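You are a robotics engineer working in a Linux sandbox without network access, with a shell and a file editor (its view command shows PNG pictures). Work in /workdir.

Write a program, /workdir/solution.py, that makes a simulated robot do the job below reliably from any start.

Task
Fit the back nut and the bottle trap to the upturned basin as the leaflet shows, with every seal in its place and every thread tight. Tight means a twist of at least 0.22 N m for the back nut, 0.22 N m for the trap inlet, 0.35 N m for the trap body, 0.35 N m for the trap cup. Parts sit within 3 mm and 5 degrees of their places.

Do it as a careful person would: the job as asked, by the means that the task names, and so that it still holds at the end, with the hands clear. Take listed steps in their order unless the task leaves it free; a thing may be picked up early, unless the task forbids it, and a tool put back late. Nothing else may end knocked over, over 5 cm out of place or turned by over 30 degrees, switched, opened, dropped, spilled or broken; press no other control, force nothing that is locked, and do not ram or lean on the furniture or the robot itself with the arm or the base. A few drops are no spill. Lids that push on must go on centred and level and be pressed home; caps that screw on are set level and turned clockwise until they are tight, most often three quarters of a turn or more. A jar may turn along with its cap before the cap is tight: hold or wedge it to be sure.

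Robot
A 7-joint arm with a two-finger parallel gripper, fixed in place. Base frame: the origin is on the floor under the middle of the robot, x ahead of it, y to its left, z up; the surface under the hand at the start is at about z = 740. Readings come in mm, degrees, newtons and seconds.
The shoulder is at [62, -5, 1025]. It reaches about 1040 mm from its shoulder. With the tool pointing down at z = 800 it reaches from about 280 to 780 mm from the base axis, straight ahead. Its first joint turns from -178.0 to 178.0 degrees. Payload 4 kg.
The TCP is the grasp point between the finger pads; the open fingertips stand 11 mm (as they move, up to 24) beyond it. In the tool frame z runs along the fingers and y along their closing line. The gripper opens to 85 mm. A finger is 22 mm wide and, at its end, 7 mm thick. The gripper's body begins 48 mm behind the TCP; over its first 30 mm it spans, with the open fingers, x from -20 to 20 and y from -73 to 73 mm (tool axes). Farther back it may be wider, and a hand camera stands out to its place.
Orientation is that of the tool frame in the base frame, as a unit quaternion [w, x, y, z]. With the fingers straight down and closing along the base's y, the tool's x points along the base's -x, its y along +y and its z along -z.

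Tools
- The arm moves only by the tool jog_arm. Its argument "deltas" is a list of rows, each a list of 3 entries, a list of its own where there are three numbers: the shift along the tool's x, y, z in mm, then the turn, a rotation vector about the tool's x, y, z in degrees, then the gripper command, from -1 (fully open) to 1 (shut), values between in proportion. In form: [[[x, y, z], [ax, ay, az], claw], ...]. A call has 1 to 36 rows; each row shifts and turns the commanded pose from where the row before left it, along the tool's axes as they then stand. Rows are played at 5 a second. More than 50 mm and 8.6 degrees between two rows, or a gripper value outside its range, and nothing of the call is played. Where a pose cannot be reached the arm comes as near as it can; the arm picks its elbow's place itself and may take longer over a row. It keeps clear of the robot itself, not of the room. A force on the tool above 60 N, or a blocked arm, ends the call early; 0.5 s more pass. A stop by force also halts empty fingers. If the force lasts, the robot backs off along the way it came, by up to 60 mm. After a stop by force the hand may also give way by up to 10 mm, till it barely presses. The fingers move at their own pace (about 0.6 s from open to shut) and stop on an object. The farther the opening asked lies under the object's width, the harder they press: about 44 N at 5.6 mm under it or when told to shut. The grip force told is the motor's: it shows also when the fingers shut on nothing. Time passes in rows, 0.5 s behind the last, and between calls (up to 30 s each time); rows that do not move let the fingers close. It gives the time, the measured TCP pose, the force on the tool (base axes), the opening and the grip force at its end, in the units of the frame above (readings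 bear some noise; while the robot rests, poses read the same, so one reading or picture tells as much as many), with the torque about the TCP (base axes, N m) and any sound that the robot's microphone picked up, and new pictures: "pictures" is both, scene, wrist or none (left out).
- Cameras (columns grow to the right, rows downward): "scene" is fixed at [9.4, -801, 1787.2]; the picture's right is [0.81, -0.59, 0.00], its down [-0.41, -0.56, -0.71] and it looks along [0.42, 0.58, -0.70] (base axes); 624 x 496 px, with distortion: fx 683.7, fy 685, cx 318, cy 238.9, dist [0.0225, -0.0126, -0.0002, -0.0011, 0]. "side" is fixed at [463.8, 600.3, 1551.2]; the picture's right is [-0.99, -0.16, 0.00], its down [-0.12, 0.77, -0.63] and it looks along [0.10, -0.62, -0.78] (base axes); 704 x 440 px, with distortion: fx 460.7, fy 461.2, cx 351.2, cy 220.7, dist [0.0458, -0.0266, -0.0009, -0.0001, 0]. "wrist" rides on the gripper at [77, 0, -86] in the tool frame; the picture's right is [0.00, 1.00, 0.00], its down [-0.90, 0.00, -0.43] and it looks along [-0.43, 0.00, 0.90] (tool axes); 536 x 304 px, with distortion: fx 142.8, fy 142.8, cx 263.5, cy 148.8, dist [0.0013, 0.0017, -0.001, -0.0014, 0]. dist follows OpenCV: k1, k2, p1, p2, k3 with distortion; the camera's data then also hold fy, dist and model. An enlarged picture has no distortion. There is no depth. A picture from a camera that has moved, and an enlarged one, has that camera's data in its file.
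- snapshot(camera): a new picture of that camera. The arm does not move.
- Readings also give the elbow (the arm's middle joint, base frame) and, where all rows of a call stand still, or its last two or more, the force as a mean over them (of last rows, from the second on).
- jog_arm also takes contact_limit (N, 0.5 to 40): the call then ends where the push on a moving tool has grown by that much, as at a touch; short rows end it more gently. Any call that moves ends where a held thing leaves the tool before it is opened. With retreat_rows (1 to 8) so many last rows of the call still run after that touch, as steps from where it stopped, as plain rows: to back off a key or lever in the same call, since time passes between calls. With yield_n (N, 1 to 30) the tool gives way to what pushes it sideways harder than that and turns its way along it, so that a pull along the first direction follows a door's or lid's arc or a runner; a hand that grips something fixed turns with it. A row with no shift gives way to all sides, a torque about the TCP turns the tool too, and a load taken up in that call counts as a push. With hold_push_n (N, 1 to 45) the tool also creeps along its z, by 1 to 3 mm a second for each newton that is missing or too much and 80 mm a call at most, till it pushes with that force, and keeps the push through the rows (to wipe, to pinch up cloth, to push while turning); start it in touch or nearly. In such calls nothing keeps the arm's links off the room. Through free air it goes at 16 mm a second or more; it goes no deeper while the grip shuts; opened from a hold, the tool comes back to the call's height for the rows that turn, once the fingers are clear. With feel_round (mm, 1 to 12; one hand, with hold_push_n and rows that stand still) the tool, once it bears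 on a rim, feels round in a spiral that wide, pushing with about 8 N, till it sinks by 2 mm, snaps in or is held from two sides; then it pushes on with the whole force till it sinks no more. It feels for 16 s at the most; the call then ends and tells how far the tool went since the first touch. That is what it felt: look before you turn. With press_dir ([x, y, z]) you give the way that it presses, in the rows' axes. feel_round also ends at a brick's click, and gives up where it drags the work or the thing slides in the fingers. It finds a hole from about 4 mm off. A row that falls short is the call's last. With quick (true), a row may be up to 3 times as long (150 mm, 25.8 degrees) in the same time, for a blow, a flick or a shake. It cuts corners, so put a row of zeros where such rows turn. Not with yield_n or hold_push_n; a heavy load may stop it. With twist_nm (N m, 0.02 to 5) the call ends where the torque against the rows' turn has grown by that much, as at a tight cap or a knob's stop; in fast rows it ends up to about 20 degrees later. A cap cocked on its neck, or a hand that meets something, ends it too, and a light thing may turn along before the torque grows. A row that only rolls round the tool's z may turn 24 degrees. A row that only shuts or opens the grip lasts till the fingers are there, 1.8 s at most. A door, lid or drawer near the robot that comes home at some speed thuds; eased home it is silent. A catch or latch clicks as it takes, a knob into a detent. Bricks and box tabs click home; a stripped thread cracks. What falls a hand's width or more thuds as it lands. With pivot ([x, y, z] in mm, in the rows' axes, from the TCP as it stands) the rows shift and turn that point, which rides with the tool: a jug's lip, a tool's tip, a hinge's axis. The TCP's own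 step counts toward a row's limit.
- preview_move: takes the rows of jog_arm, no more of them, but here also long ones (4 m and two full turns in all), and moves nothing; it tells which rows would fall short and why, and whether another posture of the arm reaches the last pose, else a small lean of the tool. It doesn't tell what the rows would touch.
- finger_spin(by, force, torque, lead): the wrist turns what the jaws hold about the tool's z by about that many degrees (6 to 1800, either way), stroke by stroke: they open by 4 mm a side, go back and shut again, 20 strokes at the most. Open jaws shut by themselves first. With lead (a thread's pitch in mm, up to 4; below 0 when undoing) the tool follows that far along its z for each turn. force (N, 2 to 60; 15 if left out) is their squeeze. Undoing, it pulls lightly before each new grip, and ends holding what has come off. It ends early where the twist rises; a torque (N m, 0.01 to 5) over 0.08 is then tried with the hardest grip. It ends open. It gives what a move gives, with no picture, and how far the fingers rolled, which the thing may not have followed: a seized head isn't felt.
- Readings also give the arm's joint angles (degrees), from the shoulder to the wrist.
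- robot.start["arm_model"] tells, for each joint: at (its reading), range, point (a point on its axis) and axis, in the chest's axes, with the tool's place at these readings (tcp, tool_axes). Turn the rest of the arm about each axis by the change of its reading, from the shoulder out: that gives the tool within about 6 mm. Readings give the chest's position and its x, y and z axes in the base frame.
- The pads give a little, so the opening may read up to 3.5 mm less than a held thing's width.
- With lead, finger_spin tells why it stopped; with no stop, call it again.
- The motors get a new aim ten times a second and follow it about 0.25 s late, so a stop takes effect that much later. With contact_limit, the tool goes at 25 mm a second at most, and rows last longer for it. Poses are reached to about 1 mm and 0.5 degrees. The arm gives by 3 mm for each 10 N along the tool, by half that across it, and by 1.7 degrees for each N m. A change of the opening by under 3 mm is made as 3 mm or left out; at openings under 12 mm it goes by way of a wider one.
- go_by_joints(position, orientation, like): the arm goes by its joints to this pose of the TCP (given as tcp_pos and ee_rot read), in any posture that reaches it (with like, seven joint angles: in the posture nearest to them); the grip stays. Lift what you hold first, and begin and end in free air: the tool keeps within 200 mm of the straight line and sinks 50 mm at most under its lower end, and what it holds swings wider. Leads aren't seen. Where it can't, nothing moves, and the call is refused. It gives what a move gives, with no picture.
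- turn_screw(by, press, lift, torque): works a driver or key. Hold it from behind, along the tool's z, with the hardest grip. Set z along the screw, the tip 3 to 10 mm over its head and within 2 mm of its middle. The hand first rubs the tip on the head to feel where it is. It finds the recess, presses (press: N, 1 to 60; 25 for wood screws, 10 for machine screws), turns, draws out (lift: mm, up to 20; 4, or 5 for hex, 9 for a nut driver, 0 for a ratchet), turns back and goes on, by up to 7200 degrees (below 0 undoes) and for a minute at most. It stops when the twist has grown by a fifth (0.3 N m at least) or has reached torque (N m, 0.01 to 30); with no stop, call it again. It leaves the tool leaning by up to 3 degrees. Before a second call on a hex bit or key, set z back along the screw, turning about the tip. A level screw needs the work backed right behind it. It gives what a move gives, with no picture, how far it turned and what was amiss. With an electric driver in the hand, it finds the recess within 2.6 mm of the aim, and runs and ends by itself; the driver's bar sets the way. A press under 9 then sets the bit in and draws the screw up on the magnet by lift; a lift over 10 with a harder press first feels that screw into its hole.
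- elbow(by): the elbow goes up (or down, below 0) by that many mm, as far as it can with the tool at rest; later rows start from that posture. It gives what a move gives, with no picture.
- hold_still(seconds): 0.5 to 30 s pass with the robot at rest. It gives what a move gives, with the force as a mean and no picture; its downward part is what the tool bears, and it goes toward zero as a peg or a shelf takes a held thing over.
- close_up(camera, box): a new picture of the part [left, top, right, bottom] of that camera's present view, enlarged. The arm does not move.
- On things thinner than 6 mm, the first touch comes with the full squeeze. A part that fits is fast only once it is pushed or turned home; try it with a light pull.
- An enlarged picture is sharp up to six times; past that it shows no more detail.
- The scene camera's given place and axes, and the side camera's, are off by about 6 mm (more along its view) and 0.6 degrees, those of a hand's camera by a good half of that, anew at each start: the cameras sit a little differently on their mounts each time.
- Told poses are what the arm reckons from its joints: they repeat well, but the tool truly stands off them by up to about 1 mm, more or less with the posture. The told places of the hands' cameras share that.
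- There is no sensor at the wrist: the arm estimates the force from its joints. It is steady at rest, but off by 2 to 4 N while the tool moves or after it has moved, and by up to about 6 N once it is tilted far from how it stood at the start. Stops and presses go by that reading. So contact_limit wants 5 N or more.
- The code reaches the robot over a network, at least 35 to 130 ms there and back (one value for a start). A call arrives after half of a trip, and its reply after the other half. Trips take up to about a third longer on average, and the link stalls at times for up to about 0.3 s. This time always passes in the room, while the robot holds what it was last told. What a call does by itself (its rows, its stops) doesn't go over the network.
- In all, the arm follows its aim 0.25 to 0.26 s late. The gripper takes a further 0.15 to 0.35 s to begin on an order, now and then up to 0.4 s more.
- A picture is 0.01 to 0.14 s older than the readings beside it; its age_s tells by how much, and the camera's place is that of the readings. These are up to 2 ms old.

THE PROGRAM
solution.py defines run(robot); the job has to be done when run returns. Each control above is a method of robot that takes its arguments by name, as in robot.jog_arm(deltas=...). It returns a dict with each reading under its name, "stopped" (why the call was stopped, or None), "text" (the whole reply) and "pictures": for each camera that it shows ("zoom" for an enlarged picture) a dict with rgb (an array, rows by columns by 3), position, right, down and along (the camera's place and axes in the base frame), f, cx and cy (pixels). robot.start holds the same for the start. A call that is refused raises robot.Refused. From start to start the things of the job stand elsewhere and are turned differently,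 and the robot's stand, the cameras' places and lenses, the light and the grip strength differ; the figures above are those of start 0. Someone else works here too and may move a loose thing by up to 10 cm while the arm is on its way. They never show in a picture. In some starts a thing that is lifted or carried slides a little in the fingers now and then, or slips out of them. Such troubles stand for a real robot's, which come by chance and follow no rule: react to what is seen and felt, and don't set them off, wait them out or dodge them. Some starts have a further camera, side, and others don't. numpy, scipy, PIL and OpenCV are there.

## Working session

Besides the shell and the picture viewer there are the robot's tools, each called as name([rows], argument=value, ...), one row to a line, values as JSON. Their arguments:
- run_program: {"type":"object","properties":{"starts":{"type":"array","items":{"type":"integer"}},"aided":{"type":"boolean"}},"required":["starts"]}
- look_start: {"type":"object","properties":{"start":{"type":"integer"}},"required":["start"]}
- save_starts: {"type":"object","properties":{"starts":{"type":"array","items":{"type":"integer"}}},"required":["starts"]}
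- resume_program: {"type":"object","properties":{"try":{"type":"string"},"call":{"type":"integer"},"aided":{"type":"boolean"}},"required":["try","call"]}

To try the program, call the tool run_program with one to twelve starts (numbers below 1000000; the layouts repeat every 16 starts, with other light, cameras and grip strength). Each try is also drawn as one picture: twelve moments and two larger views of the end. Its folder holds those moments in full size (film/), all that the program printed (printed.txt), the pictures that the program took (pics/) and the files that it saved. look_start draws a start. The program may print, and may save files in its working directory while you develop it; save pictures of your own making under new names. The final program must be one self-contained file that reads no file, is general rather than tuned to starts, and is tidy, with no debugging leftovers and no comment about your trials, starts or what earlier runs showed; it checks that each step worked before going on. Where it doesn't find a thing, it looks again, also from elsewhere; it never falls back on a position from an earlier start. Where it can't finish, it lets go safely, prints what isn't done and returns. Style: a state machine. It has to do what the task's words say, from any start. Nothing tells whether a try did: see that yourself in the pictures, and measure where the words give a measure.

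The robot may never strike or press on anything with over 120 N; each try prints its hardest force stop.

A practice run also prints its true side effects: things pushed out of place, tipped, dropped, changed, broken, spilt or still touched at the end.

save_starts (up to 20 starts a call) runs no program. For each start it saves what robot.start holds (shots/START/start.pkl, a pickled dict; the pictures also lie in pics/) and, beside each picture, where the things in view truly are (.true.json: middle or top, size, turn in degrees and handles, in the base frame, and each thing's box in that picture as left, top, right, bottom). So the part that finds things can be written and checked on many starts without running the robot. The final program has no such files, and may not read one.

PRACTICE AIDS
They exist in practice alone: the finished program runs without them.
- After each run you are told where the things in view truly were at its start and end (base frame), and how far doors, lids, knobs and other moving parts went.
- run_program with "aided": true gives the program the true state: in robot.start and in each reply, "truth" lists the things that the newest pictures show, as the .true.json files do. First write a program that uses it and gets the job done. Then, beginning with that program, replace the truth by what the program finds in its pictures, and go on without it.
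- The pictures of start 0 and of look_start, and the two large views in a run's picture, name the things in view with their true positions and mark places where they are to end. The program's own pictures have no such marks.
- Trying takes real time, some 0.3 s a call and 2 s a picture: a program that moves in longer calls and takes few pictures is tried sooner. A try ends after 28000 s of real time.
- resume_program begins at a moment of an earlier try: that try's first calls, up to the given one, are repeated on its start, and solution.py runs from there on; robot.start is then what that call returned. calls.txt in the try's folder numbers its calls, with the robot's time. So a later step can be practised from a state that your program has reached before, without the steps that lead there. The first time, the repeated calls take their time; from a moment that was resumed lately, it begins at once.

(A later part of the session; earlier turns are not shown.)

View /workdir/pics/v.png

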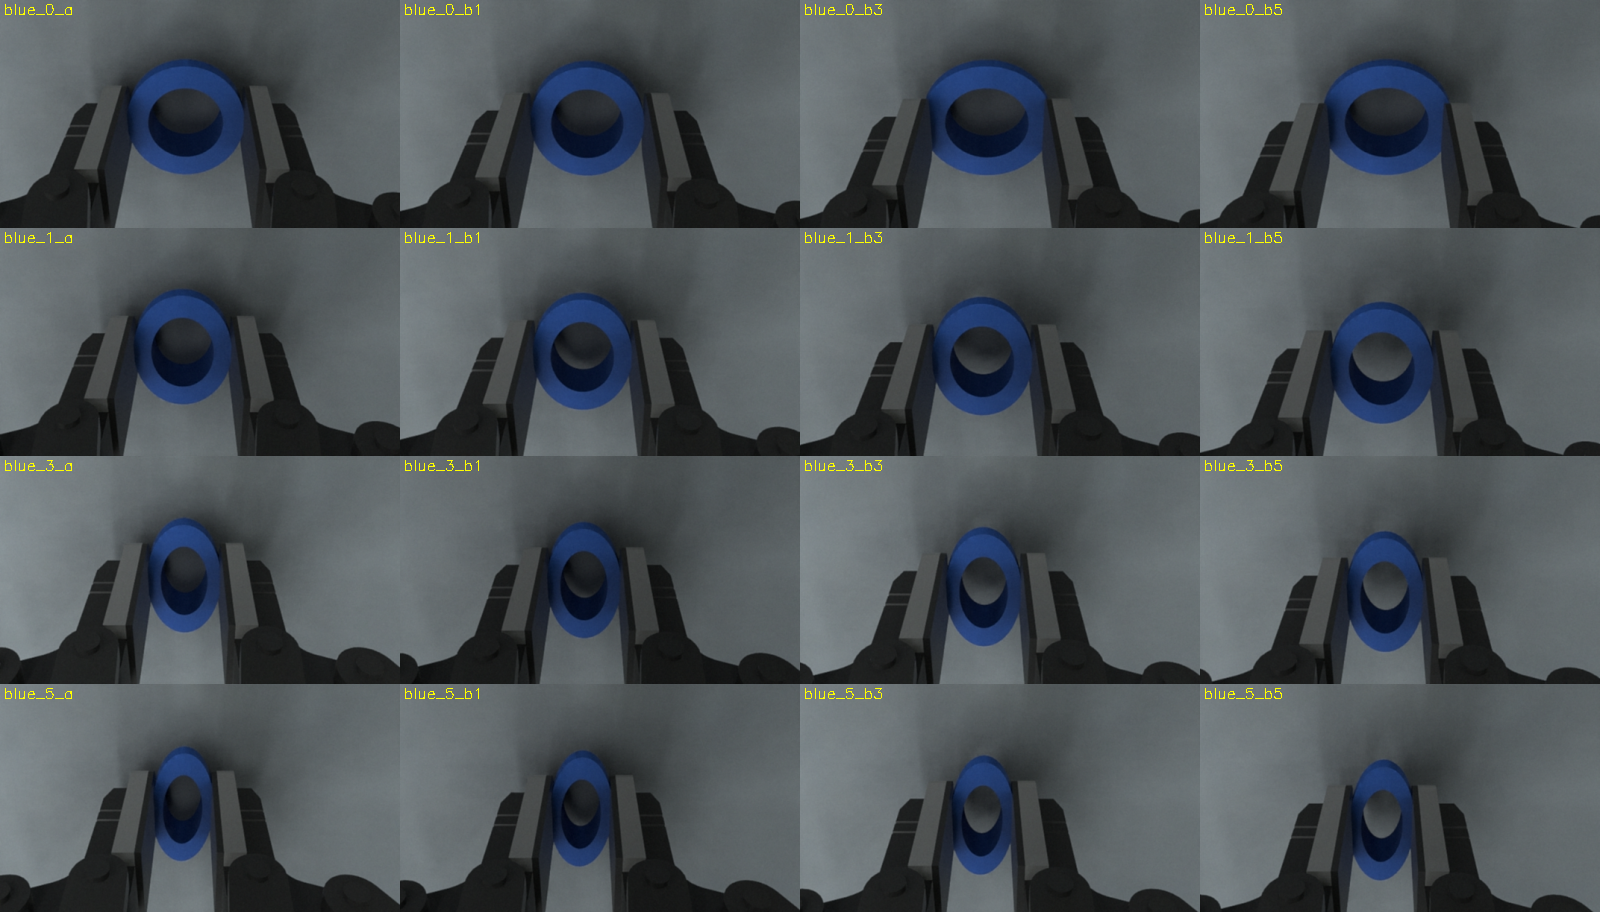

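```bash
cd /workdir; ls; ls dev runs; cat dev/lib0.py dev/lib1.py
```

```text
dev
pics
runs
shots
solution.py
start0
dev:
e1.py
e2.py
e3.py
e4.py
e5.py
e6.py
e7.py
e8.py
lib0.py
lib1.py
mont.py
t1.py
t2.py
t3.py

runs:
002_start7
003_start0
004_start3
005_start3
006_start3
007_start3
008_start3
009_start3
010_start3
011_start3
012_start3
013_start3
014_start0
014_start12
015_start0
import numpy as np, cv2, pickle, time
from scipy.spatial.transform import Rotation as Rot
np.set_printoptions(precision=2, suppress=True, linewidth=160)
R0 = np.diag([-1., 1., -1.])
CAM = np.array([77., 0, -86])
def rz(a): return Rot.from_euler('z', a, degrees=True).as_matrix()
def ry(a): return Rot.from_euler('y', a, degrees=True).as_matrix()
def rx(a): return Rot.from_euler('x', a, degrees=True).as_matrix()
def down(yaw): return rz(yaw) @ R0
def claw_for(w): return float(np.clip(1 - 2 * w / 85., -1, 1))
def project(pic, P):
    d = np.asarray(P, float) - pic['position']
    z = d @ pic['along']
    return np.stack([pic['cx'] + pic['f'] * (d @ pic['right']) / z, pic['cy'] + pic.get('fy', pic['f']) * (d @ pic['down']) / z], -1)
class Arm:
    def __init__(s, robot):
        s.r = robot; s.claw = -1.; s.truth = {}; s.n = 0; s.log=[]
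        s.take(robot.start)
    def take(s, r, say=None):
        if 'tcp_pos' in r:
            s.p = np.array(r['tcp_pos'], float); q = r['ee_rot']
            s.R = Rot.from_quat([q[1], q[2], q[3], q[0]]).as_matrix()
            s.last = r
        for t in r.get('truth') or []: s.truth[t['name']] = t
        if say: print('--', say, '|', r['text'].replace('\n', ' | ').split('| elbow')[0], '||', r['text'].split('chest axes')[-1].split('\n',1)[1:] , r['stopped'])
        return r
    def rows(s, p, R, step=40., turn=8., claw=None):
        p = np.asarray(p, float)
        rv = Rot.from_matrix(s.R.T @ R).as_rotvec(degrees=True)
        n = max(1, int(np.ceil(max(np.linalg.norm(p - s.p) / step, np.linalg.norm(rv) / turn))))
        out = []; Rk = s.R
        for k in range(n):
            out.append([list(map(float, Rk.T @ (p - s.p) / n)), list(map(float, rv / n)), s.claw])
            Rk = Rk @ Rot.from_rotvec(rv / n, degrees=True).as_matrix()
        return out
    def move(s, p, R=None, step=40., turn=8., say=None, **kw):
        R = s.R if R is None else R
        rows = s.rows(p, R, step, turn)
        for i in range(0, len(rows), 36):
            r = s.take(s.r.jog_arm(deltas=rows[i:i + 36], **kw), say)
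            if r['stopped']: break
        return r
    def grip(s, w, say=None):
        s.claw = claw_for(w)
        return s.take(s.r.jog_arm(deltas=[[[0, 0, 0], [0, 0, 0], s.claw]]), say)
    def snap(s, cam='wrist'):
        return s.take(s.r.snapshot(camera=cam))['pictures'][cam]
    def zoom(s, P, rad, name, cam='wrist'):
        if cam == 'wrist':
            pic = dict(position=s.p + s.R @ CAM, right=s.R[:, 1], down=s.R @ [-.9027, 0, -.4304], along=s.R @ [-.4304, 0, .9027], f=s.r.start['pictures']['wrist']['f'] if 'wrist' in s.r.start['pictures'] else 142.8, cx=265, cy=150)
            W, H = 536, 304
        else:
            pic = s.fixed[cam]; H, W = pic['rgb'].shape[:2]
        u, v = project(pic, P); z = (np.asarray(P) - pic['position']) @ pic['along']
        h = rad * pic['f'] / z
        r = s.take(s.r.close_up(camera=cam, box=[int(max(0, u - h)), int(max(0, v - h)), int(min(W, u + h)), int(min(H, v + h))]))
        z = r['pictures']['zoom']
        cv2.imwrite(name + '.png', z['rgb'][:, :, ::-1]); pickle.dump(dict(z, p=s.p, R=s.R, truth=s.truth), open(name + '.pkl', 'wb'))
        return z
def quat(R):
    q = Rot.from_matrix(R).as_quat(); return [float(q[3]), float(q[0]), float(q[1]), float(q[2])]
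def rerr(Ra, Rb): return Rot.from_matrix(Rb @ Ra.T).as_rotvec(degrees=True)
def tip(w): return 11 + 57.15 * (np.sqrt(1 - ((w / 2 - 5.4) / 57.15) ** 2) - .76)
def brief(r):
    t = r['text'].split('\n')
    return ' | '.join(l for l in t if not l.startswith(('elbow', 'chest', 'joint', 'ee_rot')))
def take(s, r, say=None):
    if 'tcp_pos' in r:
        s.p = np.array(r['tcp_pos'], float); q = r['ee_rot']
        s.R = Rot.from_quat([q[1], q[2], q[3], q[0]]).as_matrix()
        s.last = r
    for t in r.get('truth') or []: s.truth[t['name']] = t
    if say: print('--', say, '|', brief(r), '| q7', s.last['joint angles'][6], '| stopped', r['stopped'])
    return r
Arm.take = take
def tr(a, n):
    t = a.truth[n]; print('   truth', n, t['centre'], t['size'], 'yaw', t['yaw'], 'tilt', t['tilt'], t['foot_top_z'])
def brief(r):
    t = r['text'].split('\n')
    s = ' | '.join(l for l in t if not l.startswith(('elbow', 'chest', 'joint', 'ee_rot', 'mean force', 'clock')))
    for k, v in (('tcp_pos: ', 'p'), ('contact_force: ', 'F'), ('moment: ', 'M'), ('grip_width: ', 'w'), ('grip_force: ', 'g'), ('the force on the tool changed by as much as was asked', 'TOUCH'), ("; the commanded pose now lies on the row's line, as far along as the tool got", '')): s = s.replace(k, v)
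    return s
def take(s, r, say=None):
    s.n += 1
    if 'tcp_pos' in r:
        s.p = np.array(r['tcp_pos'], float); q = r['ee_rot']
        s.R = Rot.from_quat([q[1], q[2], q[3], q[0]]).as_matrix()
        s.last = r
    for t in r.get('truth') or []: s.truth[t['name']] = t
    if say: print('#%d' % (s.n - 1), say, '|', brief(r), '| q7', s.last['joint angles'][6])
    return r
Arm.take = take
def tr(a, n):
    t = a.truth[n]; print('   truth', n, t['centre'], 'yaw', t['yaw'], 'tilt', t['tilt'], t['foot_top_z'])
def pick(a, n, od, ztip, yaw=-90, squeeze=20, c=None):
    c = np.array(a.truth[n]['centre']) if c is None else c; R = down(yaw)
    a.move([a.p[0], a.p[1], max(a.p[2], HI[0])]); a.grip(min(85, od + 12))
    a.move([c[0], c[1], a.p[2]], R)
    z = ztip + tip(od)
    a.move([c[0], c[1], z + 20], R)
    a.move([c[0], c[1], z], R, step=10)
    a.grip(od - squeeze, 'grip ' + n)
    p0 = a.p.copy()
    a.move([c[0], c[1], z + 20], R, step=10)
    a.move([c[0], c[1], HI[0]], R)
    return p0
def goto(a, p, R, **k):
    a.move(p, R, **k)
    for i in range(3):
        if np.abs(a.p - p).max() < .45: break
        a.move(p, R)
HI = [930]
def outside(a, P, name, rad=60):
    a.zoom(P, rad, name, 'scene')
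def yaw_of(R): return float(np.degrees(np.arctan2(-R[1, 0], -R[0, 0])))
def curve(a, n, step, count):
    for k in range(count):
        r = a.take(a.r.jog_arm(deltas=[[[0, 0, 0], [0, 0, step], a.claw]], pictures='wrist' if k % 4 == 3 else 'none'))
        extra = [l for l in r['text'].split('\n') if not l.startswith(('elbow', 'chest', 'joint', 'ee_rot', 'mean', 'clock', 'tcp', 'contact', 'moment', 'grip'))]
        print('%.0f:%.2f' % (yaw_of(a.R), r['moment'][2]), ('(%d,%d)' % (a.truth[n]['yaw'], a.truth[n]['centre'][2]) if k % 4 == 3 else ''), *extra, end=' ')
    print()
SH = np.array([60., 0, 1025]); L1, L2, L3 = 420.8, 314.4, 309.5
def unit(v): return v / np.linalg.norm(v)
def wrap(a): return (a + 180) % 360 - 180
def turn_between(a, b, axis): return np.degrees(np.arctan2(np.cross(a, b) @ axis, a @ b))
def posture(p, R):
    d = np.asarray(p, float) - L3 * R[:, 2] - SH; D = min(np.linalg.norm(d), L1 + L2 - .1); az = np.arctan2(d[1], d[0])
    q4 = np.pi - np.arccos((L1**2 + L2**2 - D**2) / (2 * L1 * L2))
    q2 = np.arctan2(np.hypot(d[0], d[1]), d[2]) - np.arccos((L1**2 + D**2 - L2**2) / (2 * L1 * D))
    f = np.array([np.cos(az) * np.sin(q2 + q4), np.sin(az) * np.sin(q2 + q4), np.cos(q2 + q4)])
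    n = np.array([-np.sin(az), np.cos(az), 0]); a6 = unit(np.cross(f, R[:, 2]))
    return np.array([np.degrees(az), np.degrees(q2), 0, np.degrees(q4), turn_between(n, a6, -f), np.degrees(np.arccos(f @ R[:, 2])), wrap(180 + turn_between(a6, R[:, 1], -R[:, 2]))])
def split(R):
    z = R[:, 2]; ax = np.cross([0, 0, -1.], z); s = np.linalg.norm(ax)
    lean = ax / s * np.arctan2(s, -z[2]) if s > 1e-9 else np.zeros(3)
    return yaw_of(Rot.from_rotvec(-lean).as_matrix() @ R), lean
def join(yaw, lean): return Rot.from_rotvec(lean).as_matrix() @ down(yaw)
def rows(s, p, R, step=40., turn=8., claw=None):
    p = np.asarray(p, float); y0, l0 = split(s.R); y1, l1 = split(R)
    dy = wrap(y1 - y0)
    if abs(dy) > 5:
        q0 = posture(s.p, s.R)[6]; q0 = s.last['joint angles'][6] + wrap(q0 - s.last['joint angles'][6])
        dy += 360 * round((posture(p, R)[6] - q0 - dy) / 360)
    n = max(1, int(np.ceil(max(np.linalg.norm(p - s.p) / step, np.hypot(dy, np.degrees(np.linalg.norm(l1 - l0))) * 1.05 / turn))))
    out = []; Rk = s.R
    for k in range(1, n + 1):
        Rn = join(y0 + dy * k / n, l0 + (l1 - l0) * k / n)
        out.append([list(map(float, Rk.T @ (p - s.p) / n)), list(map(float, Rot.from_matrix(Rk.T @ Rn).as_rotvec(degrees=True))), s.claw]); Rk = Rn
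    return out
Arm.rows = rows
```

```bash
cd /workdir; for f in dev/e5.py dev/e8.py dev/t3.py dev/mont.py; do echo "### $f"; cat $f; done; ls start0/pics shots/3 shots/3/pics
```

```text
### dev/e5.py
def run(robot):
    a = Arm(robot); a.claw=claw_for(66); a.n=56
    S=np.array([618.3,-50.2,854.7]); n='back nut'
    for k in range(2): a.take(robot.jog_arm(deltas=[[[0,0,0],[0,0,-22],a.claw]]*6))
    a.grip(0,'g')
    curve(a,n,20,5)
    curve(a,n,4,40)
    a.take(a.last,'end')
### dev/e8.py
def run(robot):
    a = Arm(robot); T=dict(a.truth)
    a.take(robot.go_by_joints(position=[500,50,950], orientation=quat(down(-90)), like=[7,25,0,75,0,80,83]))
    for n,od,yaw,sqs in [('blue seal',38,-90,((5,743),(10,743),(14,743),(18,743),(25,743),(38,743)))]:
        R=down(yaw); N=n.split()[0]
        for k,(sq,zt) in enumerate(sqs):
            t=a.truth[n]; c=np.array(t['centre']); z=zt+tip(od-sq)
            if k==0: a.move([a.p[0],a.p[1],900]); a.move([c[0],c[1],900],R)
            a.grip(od+9); a.move([c[0],c[1],z+20],R); goto(a,np.array([c[0],c[1],z]),R,step=10)
            r=a.grip(od-sq); s='%s sq %s tip %.1f:'%(n,sq,a.p[2]-tip(r['grip_width']))
            for i in range(5):
                s+=' %.1f/%.1f'%(r['grip_width'],r['grip_force']); r=a.take(robot.hold_still(seconds=.5))
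            a.zoom(c,35,N+'_%d_a'%k); print(s); s=''
            for i in range(6):
                r=a.take(robot.jog_arm(deltas=[[[0,0,-1.5],[0,0,0],a.claw]]))
                if i%2: a.zoom(c,35,N+'_%d_b%d'%(k,i)); s+='(%d,%d)'%(a.truth[n]['centre'][2],a.truth[n]['tilt'])
                s+=' z%.1f %.1f/%.1f'%(a.p[2]-z,r['grip_width'],r['grip_force'])
            print('    ',s)
            a.move([c[0],c[1],z+.5],R,step=3); a.grip(od+9); a.move([c[0],c[1],z+20],R); a.snap()
### dev/t3.py
import sys,pickle,glob,numpy as np,cv2
from scipy.optimize import least_squares
from scipy.spatial.transform import Rotation as Rot
from scipy.ndimage import map_coordinates
np.set_printoptions(precision=2,suppress=True,linewidth=170)
V=[pickle.load(open(f,'rb')) for f in sorted(glob.glob(sys.argv[1]+'/cal*.pkl'))]
for v in V:
    g=cv2.GaussianBlur(v['rgb'][...,0].astype(np.float32),(0,0),.8)
    m=cv2.morphologyEx((g<38).astype(np.uint8),cv2.MORPH_OPEN,np.ones((5,5)))
    cs,_=cv2.findContours(m,cv2.RETR_EXTERNAL,cv2.CHAIN_APPROX_NONE)
    cs=[c for c in cs if c[:,0,0].min()>0 and c[:,0,0].max()<535]
    c=max(cs,key=cv2.contourArea)[:,0].astype(float)
    (cx,cy),(A,B),an=cv2.fitEllipse(c.astype(np.float32))
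    t=np.linspace(0,2*np.pi,90,endpoint=False);an=np.radians(an);M=np.array([[np.cos(an),-np.sin(an)],[np.sin(an),np.cos(an)]])
    P=(M@np.array([A/2*np.cos(t),B/2*np.sin(t)])).T+[cx,cy];N=(M@np.array([B*np.cos(t),A*np.sin(t)])).T;N/=np.linalg.norm(N,axis=1)[:,None]
    s=np.arange(-4,4.01,.1);Q=P[:,None]+s[None,:,None]*N[:,None]
    pr=map_coordinates(g,[Q[...,1],Q[...,0]],order=3);d=np.gradient(pr,axis=1)
    E=P+s[d.argmax(1)][:,None]*N
    v['d']=np.c_[(E[:,0]-v['cx'])/v['f'],(E[:,1]-v['cy'])/v['f'],np.ones(len(E))]
    v['C']=np.c_[v['right'],v['down'],v['along']]
    #print(v['R'].T@(v['position']-v['p']),Rot.from_matrix(v['R'].T@v['C']).as_rotvec(degrees=True),v['f'])
def res(x,V,each=False):
    o=[]
    for v in V:
        C=v['C']@Rot.from_rotvec(x[3:6],degrees=True).as_matrix();p=v['position']+v['R']@x[:3]
        d=v['d']@C.T;X=p+d*((x[8]-p[2])/d[:,2])[:,None]
        r=np.hypot(*(X[:,:2]-x[6:8]).T)-x[9]
        if each:
            u=X[:,:2]-x[6:8];u/=np.linalg.norm(u,axis=1)[:,None];k=np.linalg.lstsq(np.c_[u,np.ones(len(u))],r,rcond=None)[0]
            print(k,(r-np.c_[u,np.ones(len(u))]@k).std().round(3))
        o.append(r)
    return np.concatenate(o)
s=least_squares(res,[0,0,0,0,0,0,617,-60,850,15],args=(V,));print(s.x);res(s.x,V,True)
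for sub in ([0,3,4,7,8,11,12],[1,2,5,6,9,10,17],[2,3,6,7,10,11,13,16],range(12)):
    print(least_squares(res,s.x,args=([V[i] for i in sub],)).x)
### dev/mont.py
import sys,cv2,numpy as np,os
def mont(files,out,cols=4,w=460,label=True):
    ims=[]
    for f in files:
        i=cv2.imread(f) if isinstance(f,str) else f
        i=cv2.resize(i,(w,int(i.shape[0]*w/i.shape[1])),interpolation=cv2.INTER_AREA if w<i.shape[1] else cv2.INTER_CUBIC)
        if label and isinstance(f,str): cv2.putText(i,os.path.basename(f)[:-4],(3,14),0,.5,(0,255,255),1)
        ims.append(i)
    rows=[]
    for k in range(0,len(ims),cols):
        r=ims[k:k+cols];h=max(i.shape[0] for i in r)
        r=[cv2.copyMakeBorder(i,0,h-i.shape[0],0,0,0) for i in r]+[np.zeros((h,w,3),np.uint8)]*(cols-len(r))
        rows.append(np.hstack(r))
    cv2.imwrite(out,np.vstack(rows))
if __name__=='__main__':
    mont(sys.argv[3:],'/workdir/pics/v.png',int(sys.argv[1]),int(sys.argv[2]))
shots/3:
pics
start.pkl

shots/3/pics:
000_scene.json
000_scene.png
000_scene.true.json
000_side.json
000_side.png
000_side.true.json
000_wrist.json
000_wrist.png
000_wrist.true.json

start0/pics:
000_scene.json
000_scene.png
000_side.json
000_side.png
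000_wrist.json
000_wrist.png
```

View /workdir/start0/pics/000_scene.png

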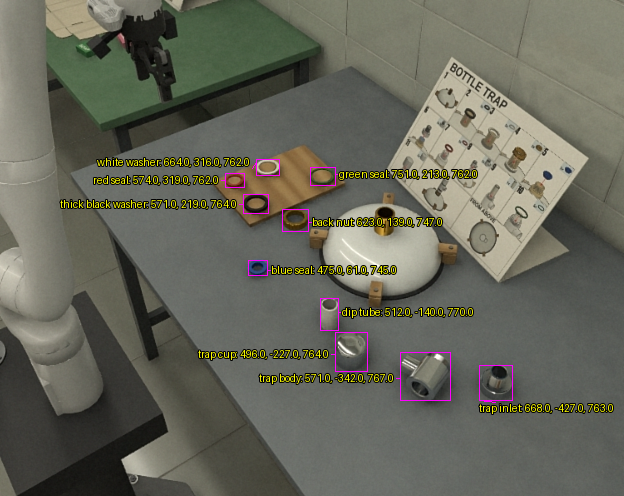

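View /workdir/start0/pics/000_side.png

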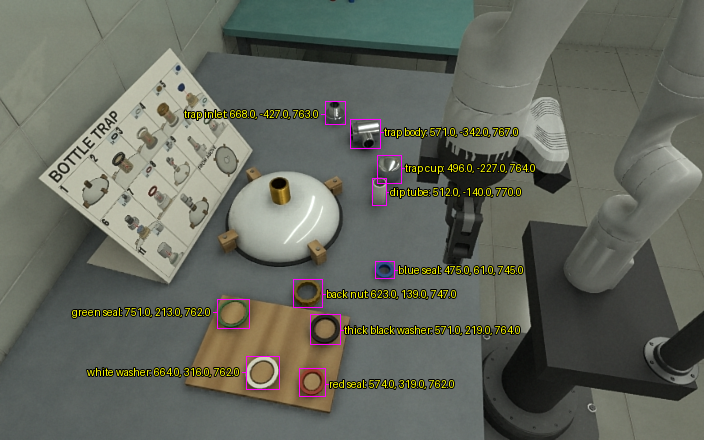

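```bash
cd /workdir; ls pics | head -50; cat shots/3/pics/000_scene.true.json | head -c 3000; echo; cat dev/e4.py dev/e6.py dev/e7.py; ls runs/015_start0 runs/010_start3
```

```text
leaf.png
m0.png
m1.png
m2.png
m3.png
v.png
{"time_s": 0.0, "things": [{"name": "thick black washer", "centre": [518.0, 160.0, 764.0], "size": [55.0, 55.0, 8.0], "yaw": -71.0, "tilt": 0, "foot_top_z": [760.0, 768.0], "box": [297, 326, 330, 358]}, {"name": "white washer", "centre": [570.0, 284.0, 762.0], "size": [55.0, 55.0, 4.0], "yaw": -71.0, "tilt": 0, "foot_top_z": [760.0, 764.0], "box": [232, 377, 268, 412]}, {"name": "blue seal", "centre": [765.0, 62.0, 745.0], "size": [38.0, 38.0, 11.0], "yaw": -83.0, "tilt": 0, "foot_top_z": [740.0, 751.0], "box": [210, 245, 231, 262]}, {"name": "red seal", "centre": [485.0, 255.0, 762.0], "size": [43.0, 43.0, 5.0], "yaw": -71.0, "tilt": 0, "foot_top_z": [760.0, 765.0], "box": [292, 386, 320, 415]}, {"name": "dip tube", "centre": [698.0, -261.0, 770.0], "size": [31.0, 31.0, 60.0], "yaw": -155.0, "tilt": 0, "foot_top_z": [740.0, 800.0], "box": [316, 135, 331, 166]}, {"name": "green seal", "centre": [688.0, 220.0, 762.0], "size": [57.0, 57.0, 4.0], "yaw": -71.0, "tilt": 0, "foot_top_z": [760.0, 764.0], "box": [192, 316, 227, 349]}, {"name": "back nut", "centre": [645.0, 334.0, 759.0], "size": [55.0, 55.0, 15.0], "yaw": -150.0, "tilt": 0, "foot_top_z": [752.0, 767.0], "box": [174, 384, 212, 422]}, {"name": "trap inlet", "centre": [365.0, -53.0, 763.0], "size": [52.0, 52.0, 47.0], "yaw": 72.0, "tilt": 0, "foot_top_z": [740.0, 787.0], "box": [423, 265, 454, 298]}, {"name": "trap body", "centre": [468.0, -341.0, 767.0], "size": [77.0, 54.0, 70.0], "yaw": 173.0, "tilt": 90, "foot_top_z": [740.0, 794.0], "box": [413, 138, 455, 176]}, {"name": "trap cup", "centre":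 [409.0, -225.0, 764.0], "size": [58.0, 58.0, 48.0], "yaw": 34.0, "tilt": 0, "foot_top_z": [740.0, 788.0], "box": [429, 190, 461, 225]}, {"name": "seal board", "centre": [586.0, 237.0, 751.0], "size": [180.0, 260.0, 23.0], "yaw": -71.0, "tilt": 0, "foot_top_z": [740.0, 763.0], "box": [164, 313, 339, 433]}]}
def run(robot):
    a = Arm(robot); a.fixed = robot.start['pictures']
    S=np.array([618.3,-50.2,854.7]); R=down(-90)
    a.take(robot.go_by_joints(position=[500,50,950], orientation=quat(down(-90)), like=[7,25,0,75,0,80,83]))
    for n,od,zt in [('thick black washer',55,760),('white washer',55,759.5)]:
        N=n.split()[-2]
        p0=pick(a,n,od,zt); off=p0[2]-760
        a.move([S[0],S[1],930],R); goto(a,np.array([S[0],S[1],S[2]+off+5]),R)
        a.zoom(S,45,N+'_1'); tr(a,n)
        a.move([S[0],S[1],800+off],R,step=4,contact_limit=6,say='down'); print('bottom',a.p[2]-off)
        a.zoom(S-[0,0,40],45,N+'_2'); tr(a,n)
        a.grip(od+8,'open')
        a.move([S[0],S[1],900],R,step=15,say='up')
        a.zoom(S-[0,0,20],45,N+'_3'); tr(a,n); outside(a,S-[0,0,20],N+'_4',45)
    n='back nut'
    p0=pick(a,n,53,756); off=p0[2]-752
    a.move([S[0],S[1],930],R); goto(a,np.array([S[0],S[1],S[2]+off+5]),R)
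    a.zoom(S,45,'nut_1'); tr(a,n)
    a.move([S[0],S[1],800+off],R,step=2,contact_limit=6,say='down'); print('bottom',a.p[2]-off)
    a.zoom(S,45,'nut_2'); tr(a,n); outside(a,S-[0,0,20],'nut_3',45)
    for k in range(2):
        a.take(robot.jog_arm(deltas=[[[0,0,0],[0,0,20],a.claw]]*5,hold_push_n=5,twist_nm=.3),'turn')
        a.zoom(S,45,'nut_%d'%(4+k)); tr(a,n)
def run(robot):
    a = Arm(robot); a.claw=claw_for(66); a.n=58
    S=np.array([618.3,-50.2,854.7]); n='blue seal'
    a.move([a.p[0],a.p[1],930]); a.move([600,0,1000],down(-30)); a.fixed={'scene':a.snap('scene'),'side':a.snap('side')}; a.move([600,0,1000],down(-20)); a.zoom([600,0,1090],170,'hand1','scene'); a.move([600,0,1000],down(-110)); a.zoom([600,0,1090],170,'hand2','scene')
    p0=pick(a,n,38,745,yaw=-20,squeeze=3); off=p0[2]-740; R=a.R
    a.move([S[0],S[1],930],R); goto(a,np.array([S[0],S[1],S[2]+off+4]),down(-20))
    a.zoom(S,45,'b_1'); tr(a,n)
    a.move([S[0],S[1],840+off],down(-20),step=2,contact_limit=5,say='down'); print('bottom',a.p[2]-off)
    a.zoom(S,45,'b_2'); tr(a,n)
    a.grip(46,'open'); a.move([S[0],S[1],900],step=10)
    a.zoom(S,45,'b_3'); tr(a,n); a.fixed={'scene':a.snap('scene')}; outside(a,S,'b_4',40)
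    a.grip(20)
    for f in (6,15,25,35):
        a.move([S[0],S[1],S[2]+tip(20)+12],step=10)
        a.move([S[0],S[1],S[2]+tip(20)-12],step=2,contact_limit=f,say='push'); print('tip',a.p[2]-tip(20))
        goto(a,np.array([S[0],S[1],S[2]+tip(20)+25]),R); a.zoom(S,45,'b_p%02d'%f); tr(a,n)
    outside(a,S,'b_q',40)
    n='trap inlet'
    p0=pick(a,n,54,745); off=p0[2]-740; R=down(-30)
    a.move([S[0],S[1],930],R); goto(a,np.array([S[0],S[1],S[2]+off+9]),R)
    a.zoom(S,45,'i_1'); tr(a,n)
    a.move([S[0],S[1],830+off],R,step=2,contact_limit=6,say='down'); print('bottom',a.p[2]-off)
    a.zoom(S,45,'i_2'); tr(a,n)
    for k in range(3):
        r=a.take(robot.finger_spin(by=540,force=20,torque=.35,lead=2.3),'spin'); print(r['clock'])
        a.zoom(S,45,'i_s%d'%(k)); tr(a,n)
        if 'rose' in r['text']: break
    a.move([S[0],S[1],930]); outside(a,S,'i_t',50)
    n='red seal'
    p0=pick(a,n,43.5,759.5); off=p0[2]-760; R=down(-90); z=a.truth['trap inlet']['foot_top_z'][1]
    a.move([S[0],S[1],930],R); goto(a,np.array([S[0],S[1],z+off+5]),R)
    a.zoom(S+[0,0,30],45,'r_1'); tr(a,n)
    a.move([S[0],S[1],830+off],R,step=3,contact_limit=6,say='down'); print('bottom',a.p[2]-off)
    a.grip(52,'open'); a.move([S[0],S[1],930],step=10)
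    a.zoom(S+[0,0,20],45,'r_2'); tr(a,n); outside(a,S,'r_3',50)
def run(robot):
    a = Arm(robot); a.claw=claw_for(23.5); a.n=139
    n='red seal'; c=np.array([485,255,762.]); R=down(-90)
    a.take(robot.hold_still(seconds=3),'hold')
    a.zoom(c,60,'r_00'); tr(a,n); tr(a,'seal board')
    for k in range(1,7):
        a.take(robot.jog_arm(deltas=[[[0,0,-1.5],[0,0,0],a.claw]]),'up')
        a.zoom(c,40,'r_%02d'%k); tr(a,n); tr(a,'seal board')
runs/010_start3:
b_1.pkl
b_1.png
b_2.pkl
b_2.png
b_3.pkl
b_3.png
b_4.pkl
b_4.png
b_p06.pkl
b_p06.png
b_p15.pkl
b_p15.png
b_p25.pkl
b_p25.png
b_p35.pkl
b_p35.png
b_q.pkl
b_q.png
calls.txt
film
film.png
hand1.pkl
hand1.png
hand2.pkl
hand2.png
i_1.pkl
i_1.png
i_2.pkl
i_2.png
i_s0.pkl
i_s0.png
i_s1.pkl
i_s1.png
i_s2.pkl
i_s2.png
i_t.pkl
i_t.png
pics
printed.txt
r_1.pkl
r_1.png
r_2.pkl
r_2.png
r_3.pkl
r_3.png
solution.py

runs/015_start0:
blue_0_a.pkl
blue_0_a.png
blue_0_b1.pkl
blue_0_b1.png
blue_0_b3.pkl
blue_0_b3.png
blue_0_b5.pkl
blue_0_b5.png
blue_1_a.pkl
blue_1_a.png
blue_1_b1.pkl
blue_1_b1.png
blue_1_b3.pkl
blue_1_b3.png
blue_1_b5.pkl
blue_1_b5.png
blue_2_a.pkl
blue_2_a.png
blue_2_b1.pkl
blue_2_b1.png
blue_2_b3.pkl
blue_2_b3.png
blue_2_b5.pkl
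blue_2_b5.png
blue_3_a.pkl
blue_3_a.png
blue_3_b1.pkl
blue_3_b1.png
blue_3_b3.pkl
blue_3_b3.png
blue_3_b5.pkl
blue_3_b5.png
blue_4_a.pkl
blue_4_a.png
blue_4_b1.pkl
blue_4_b1.png
blue_4_b3.pkl
blue_4_b3.png
blue_4_b5.pkl
blue_4_b5.png
blue_5_a.pkl
blue_5_a.png
blue_5_b1.pkl
blue_5_b1.png
blue_5_b3.pkl
blue_5_b3.png
blue_5_b5.pkl
blue_5_b5.png
calls.txt
film
film.png
pics
printed.txt
solution.py
```

```bash
cd /workdir; ls runs/011_start3/*.png runs/012_start3/*.png runs/013_start3/*.png runs/014_start0/*.png | xargs -n1 basename | tr '\n' ' '; python dev/mont.py 3 536 runs/011_start3/r_0[0-6].png runs/010_start3/r_[123].png
```

```text
film.png r_0.png r_1.png r_2.png film.png r_00.png r_01.png r_02.png r_03.png r_04.png r_05.png r_06.png blue_3.png blue_5.png blue_7.png film.png green_1.png green_2.png green_4.png red_1.png red_2.png red_4.png blue_0.png blue_1.png blue_2.png blue_3.png blue_4.png blue_5.png blue_6.png film.png green_0.png green_1.png green_2.png red_0.png red_1.png red_2.png [ WARN:0@0.010] global loadsave.cpp:275 findDecoder imread_('runs/011_start3/r_0[0-6].png'): can't open/read file: check file path/integrity
Traceback (most recent call last):
  File "/workdir/dev/mont.py", line 16, in <module>
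    mont(sys.argv[3:],'/workdir/pics/v.png',int(sys.argv[1]),int(sys.argv[2]))
    ~~~~^^^^^^^^^^^^^^^^^^^^^^^^^^^^^^^^^^^^^^^^^^^^^^^^^^^^^^^^^^^^^^^^^^^^^^
  File "/workdir/dev/mont.py", line 6, in mont
    i=cv2.resize(i,(w,int(i.shape[0]*w/i.shape[1])),interpolation=cv2.INTER_AREA if w<i.shape[1] else cv2.INTER_CUBIC)
                          ^^^^^^^
AttributeError: 'NoneType' object has no attribute 'shape'
```

View /workdir/pics/leaf.png

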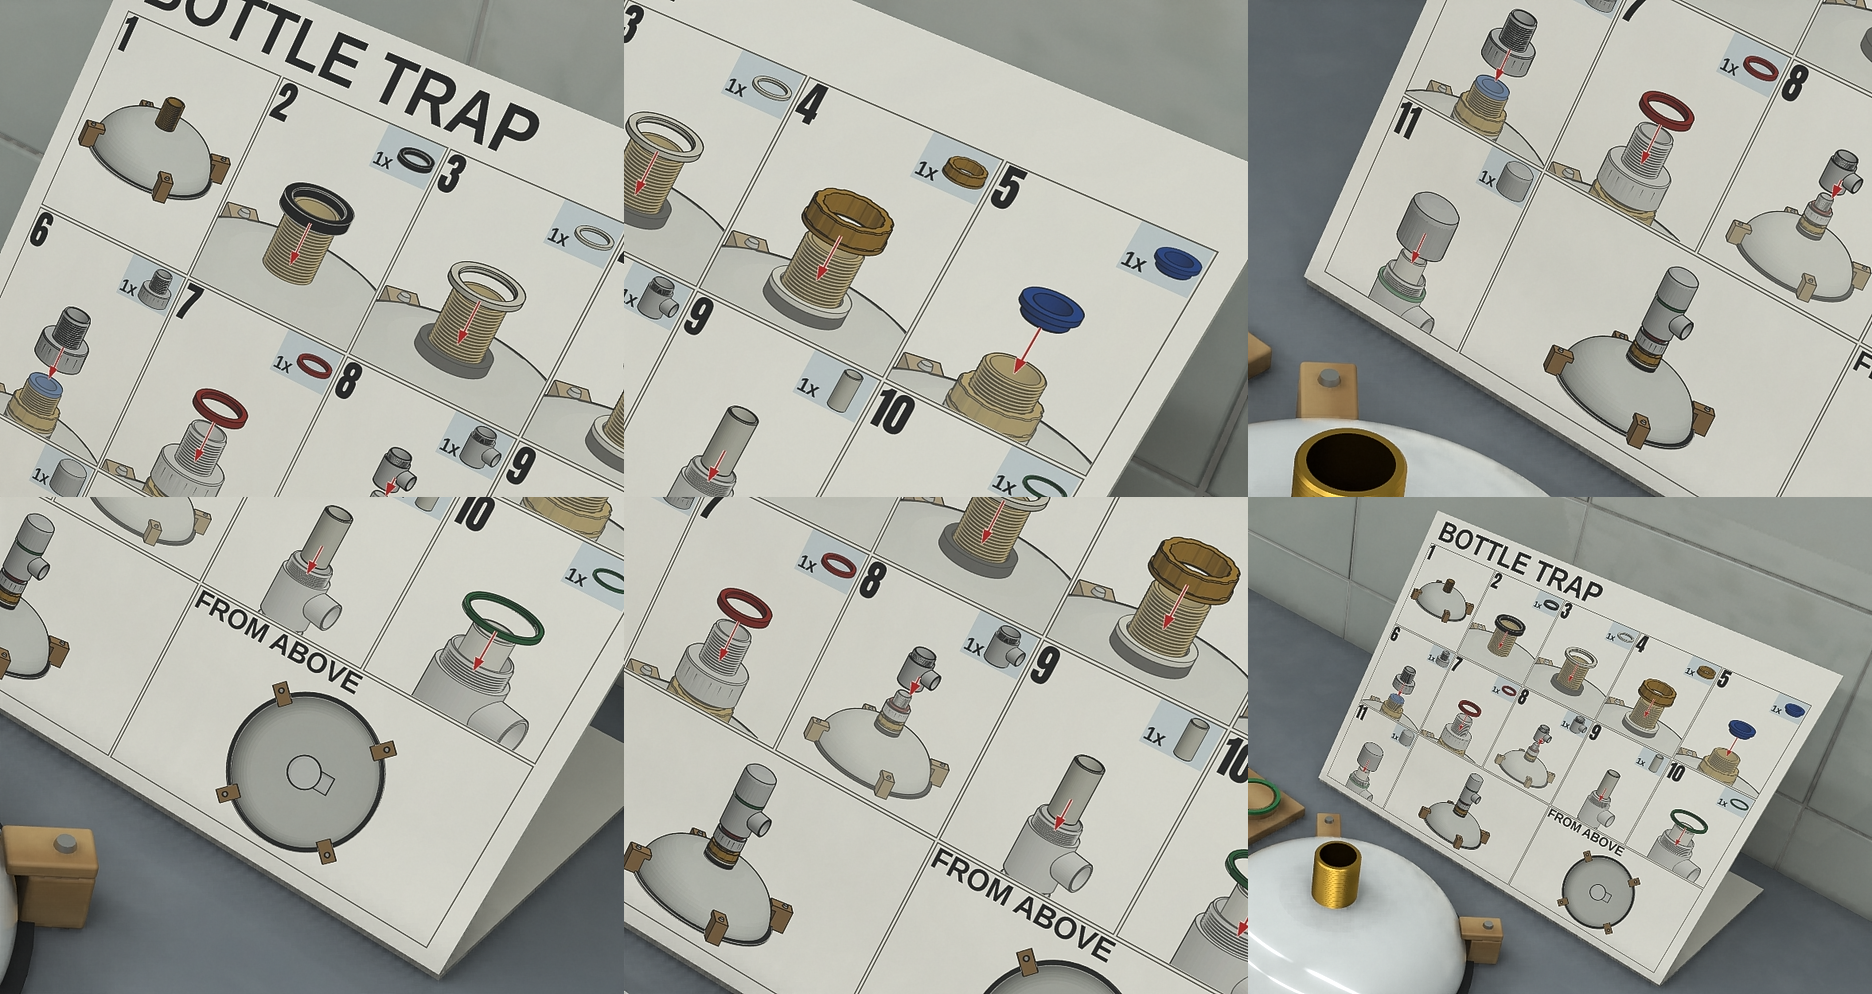

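View /workdir/pics/v.png

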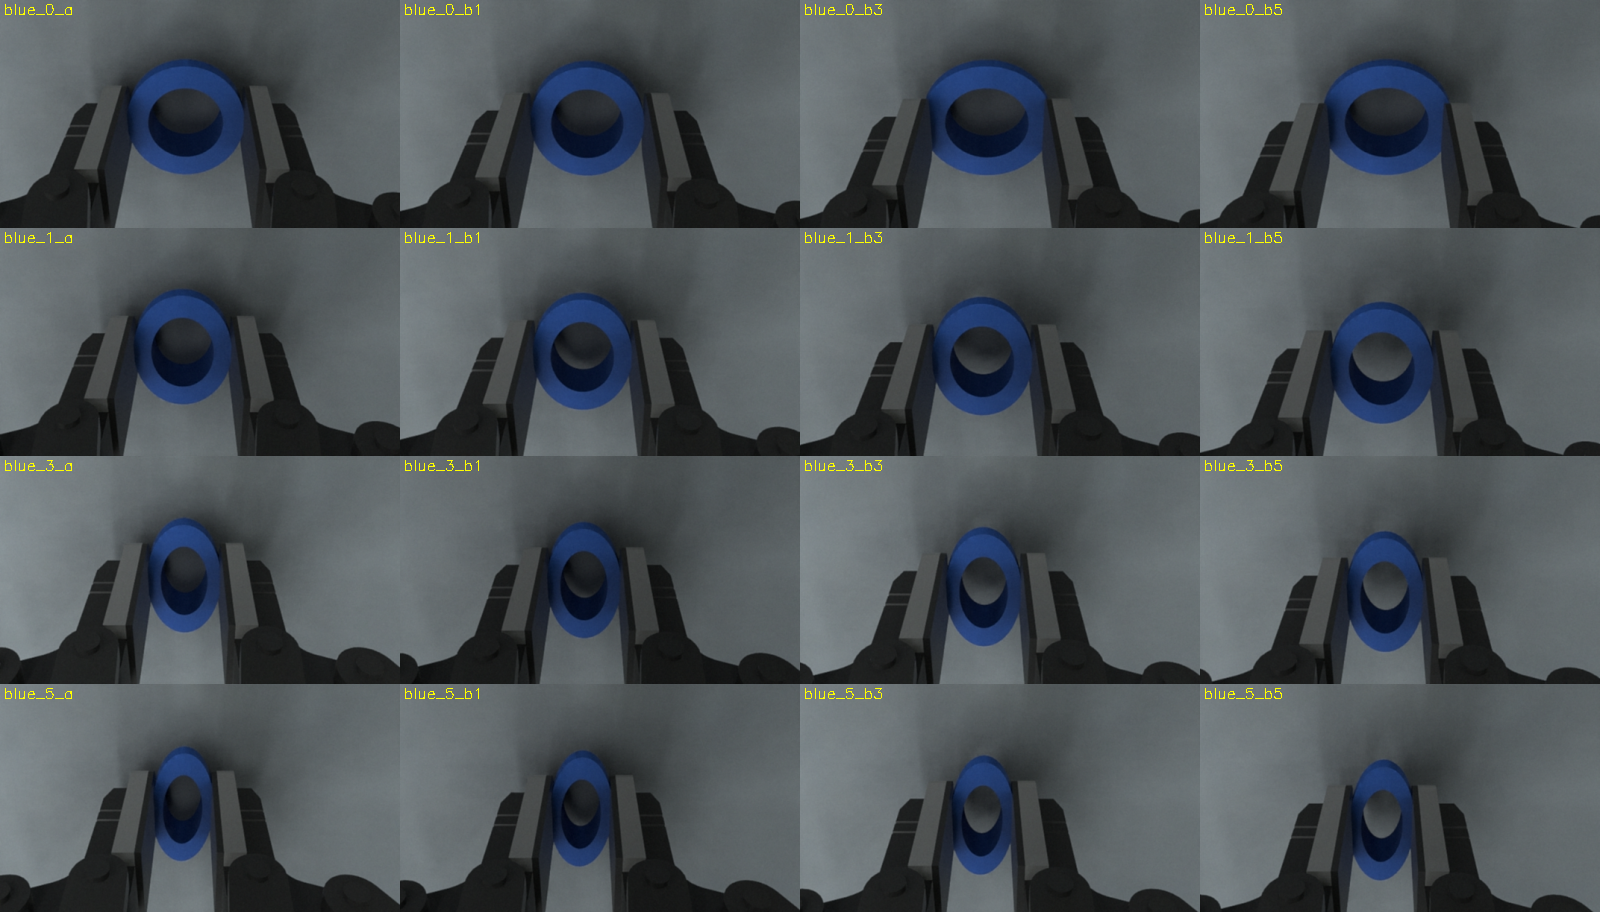

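```bash
cd /workdir; python dev/mont.py 3 536 runs/012_start3/r_0[0-6].png runs/011_start3/r_[012].png runs/014_start0/green_[01].png
```

```text
(no output)
```

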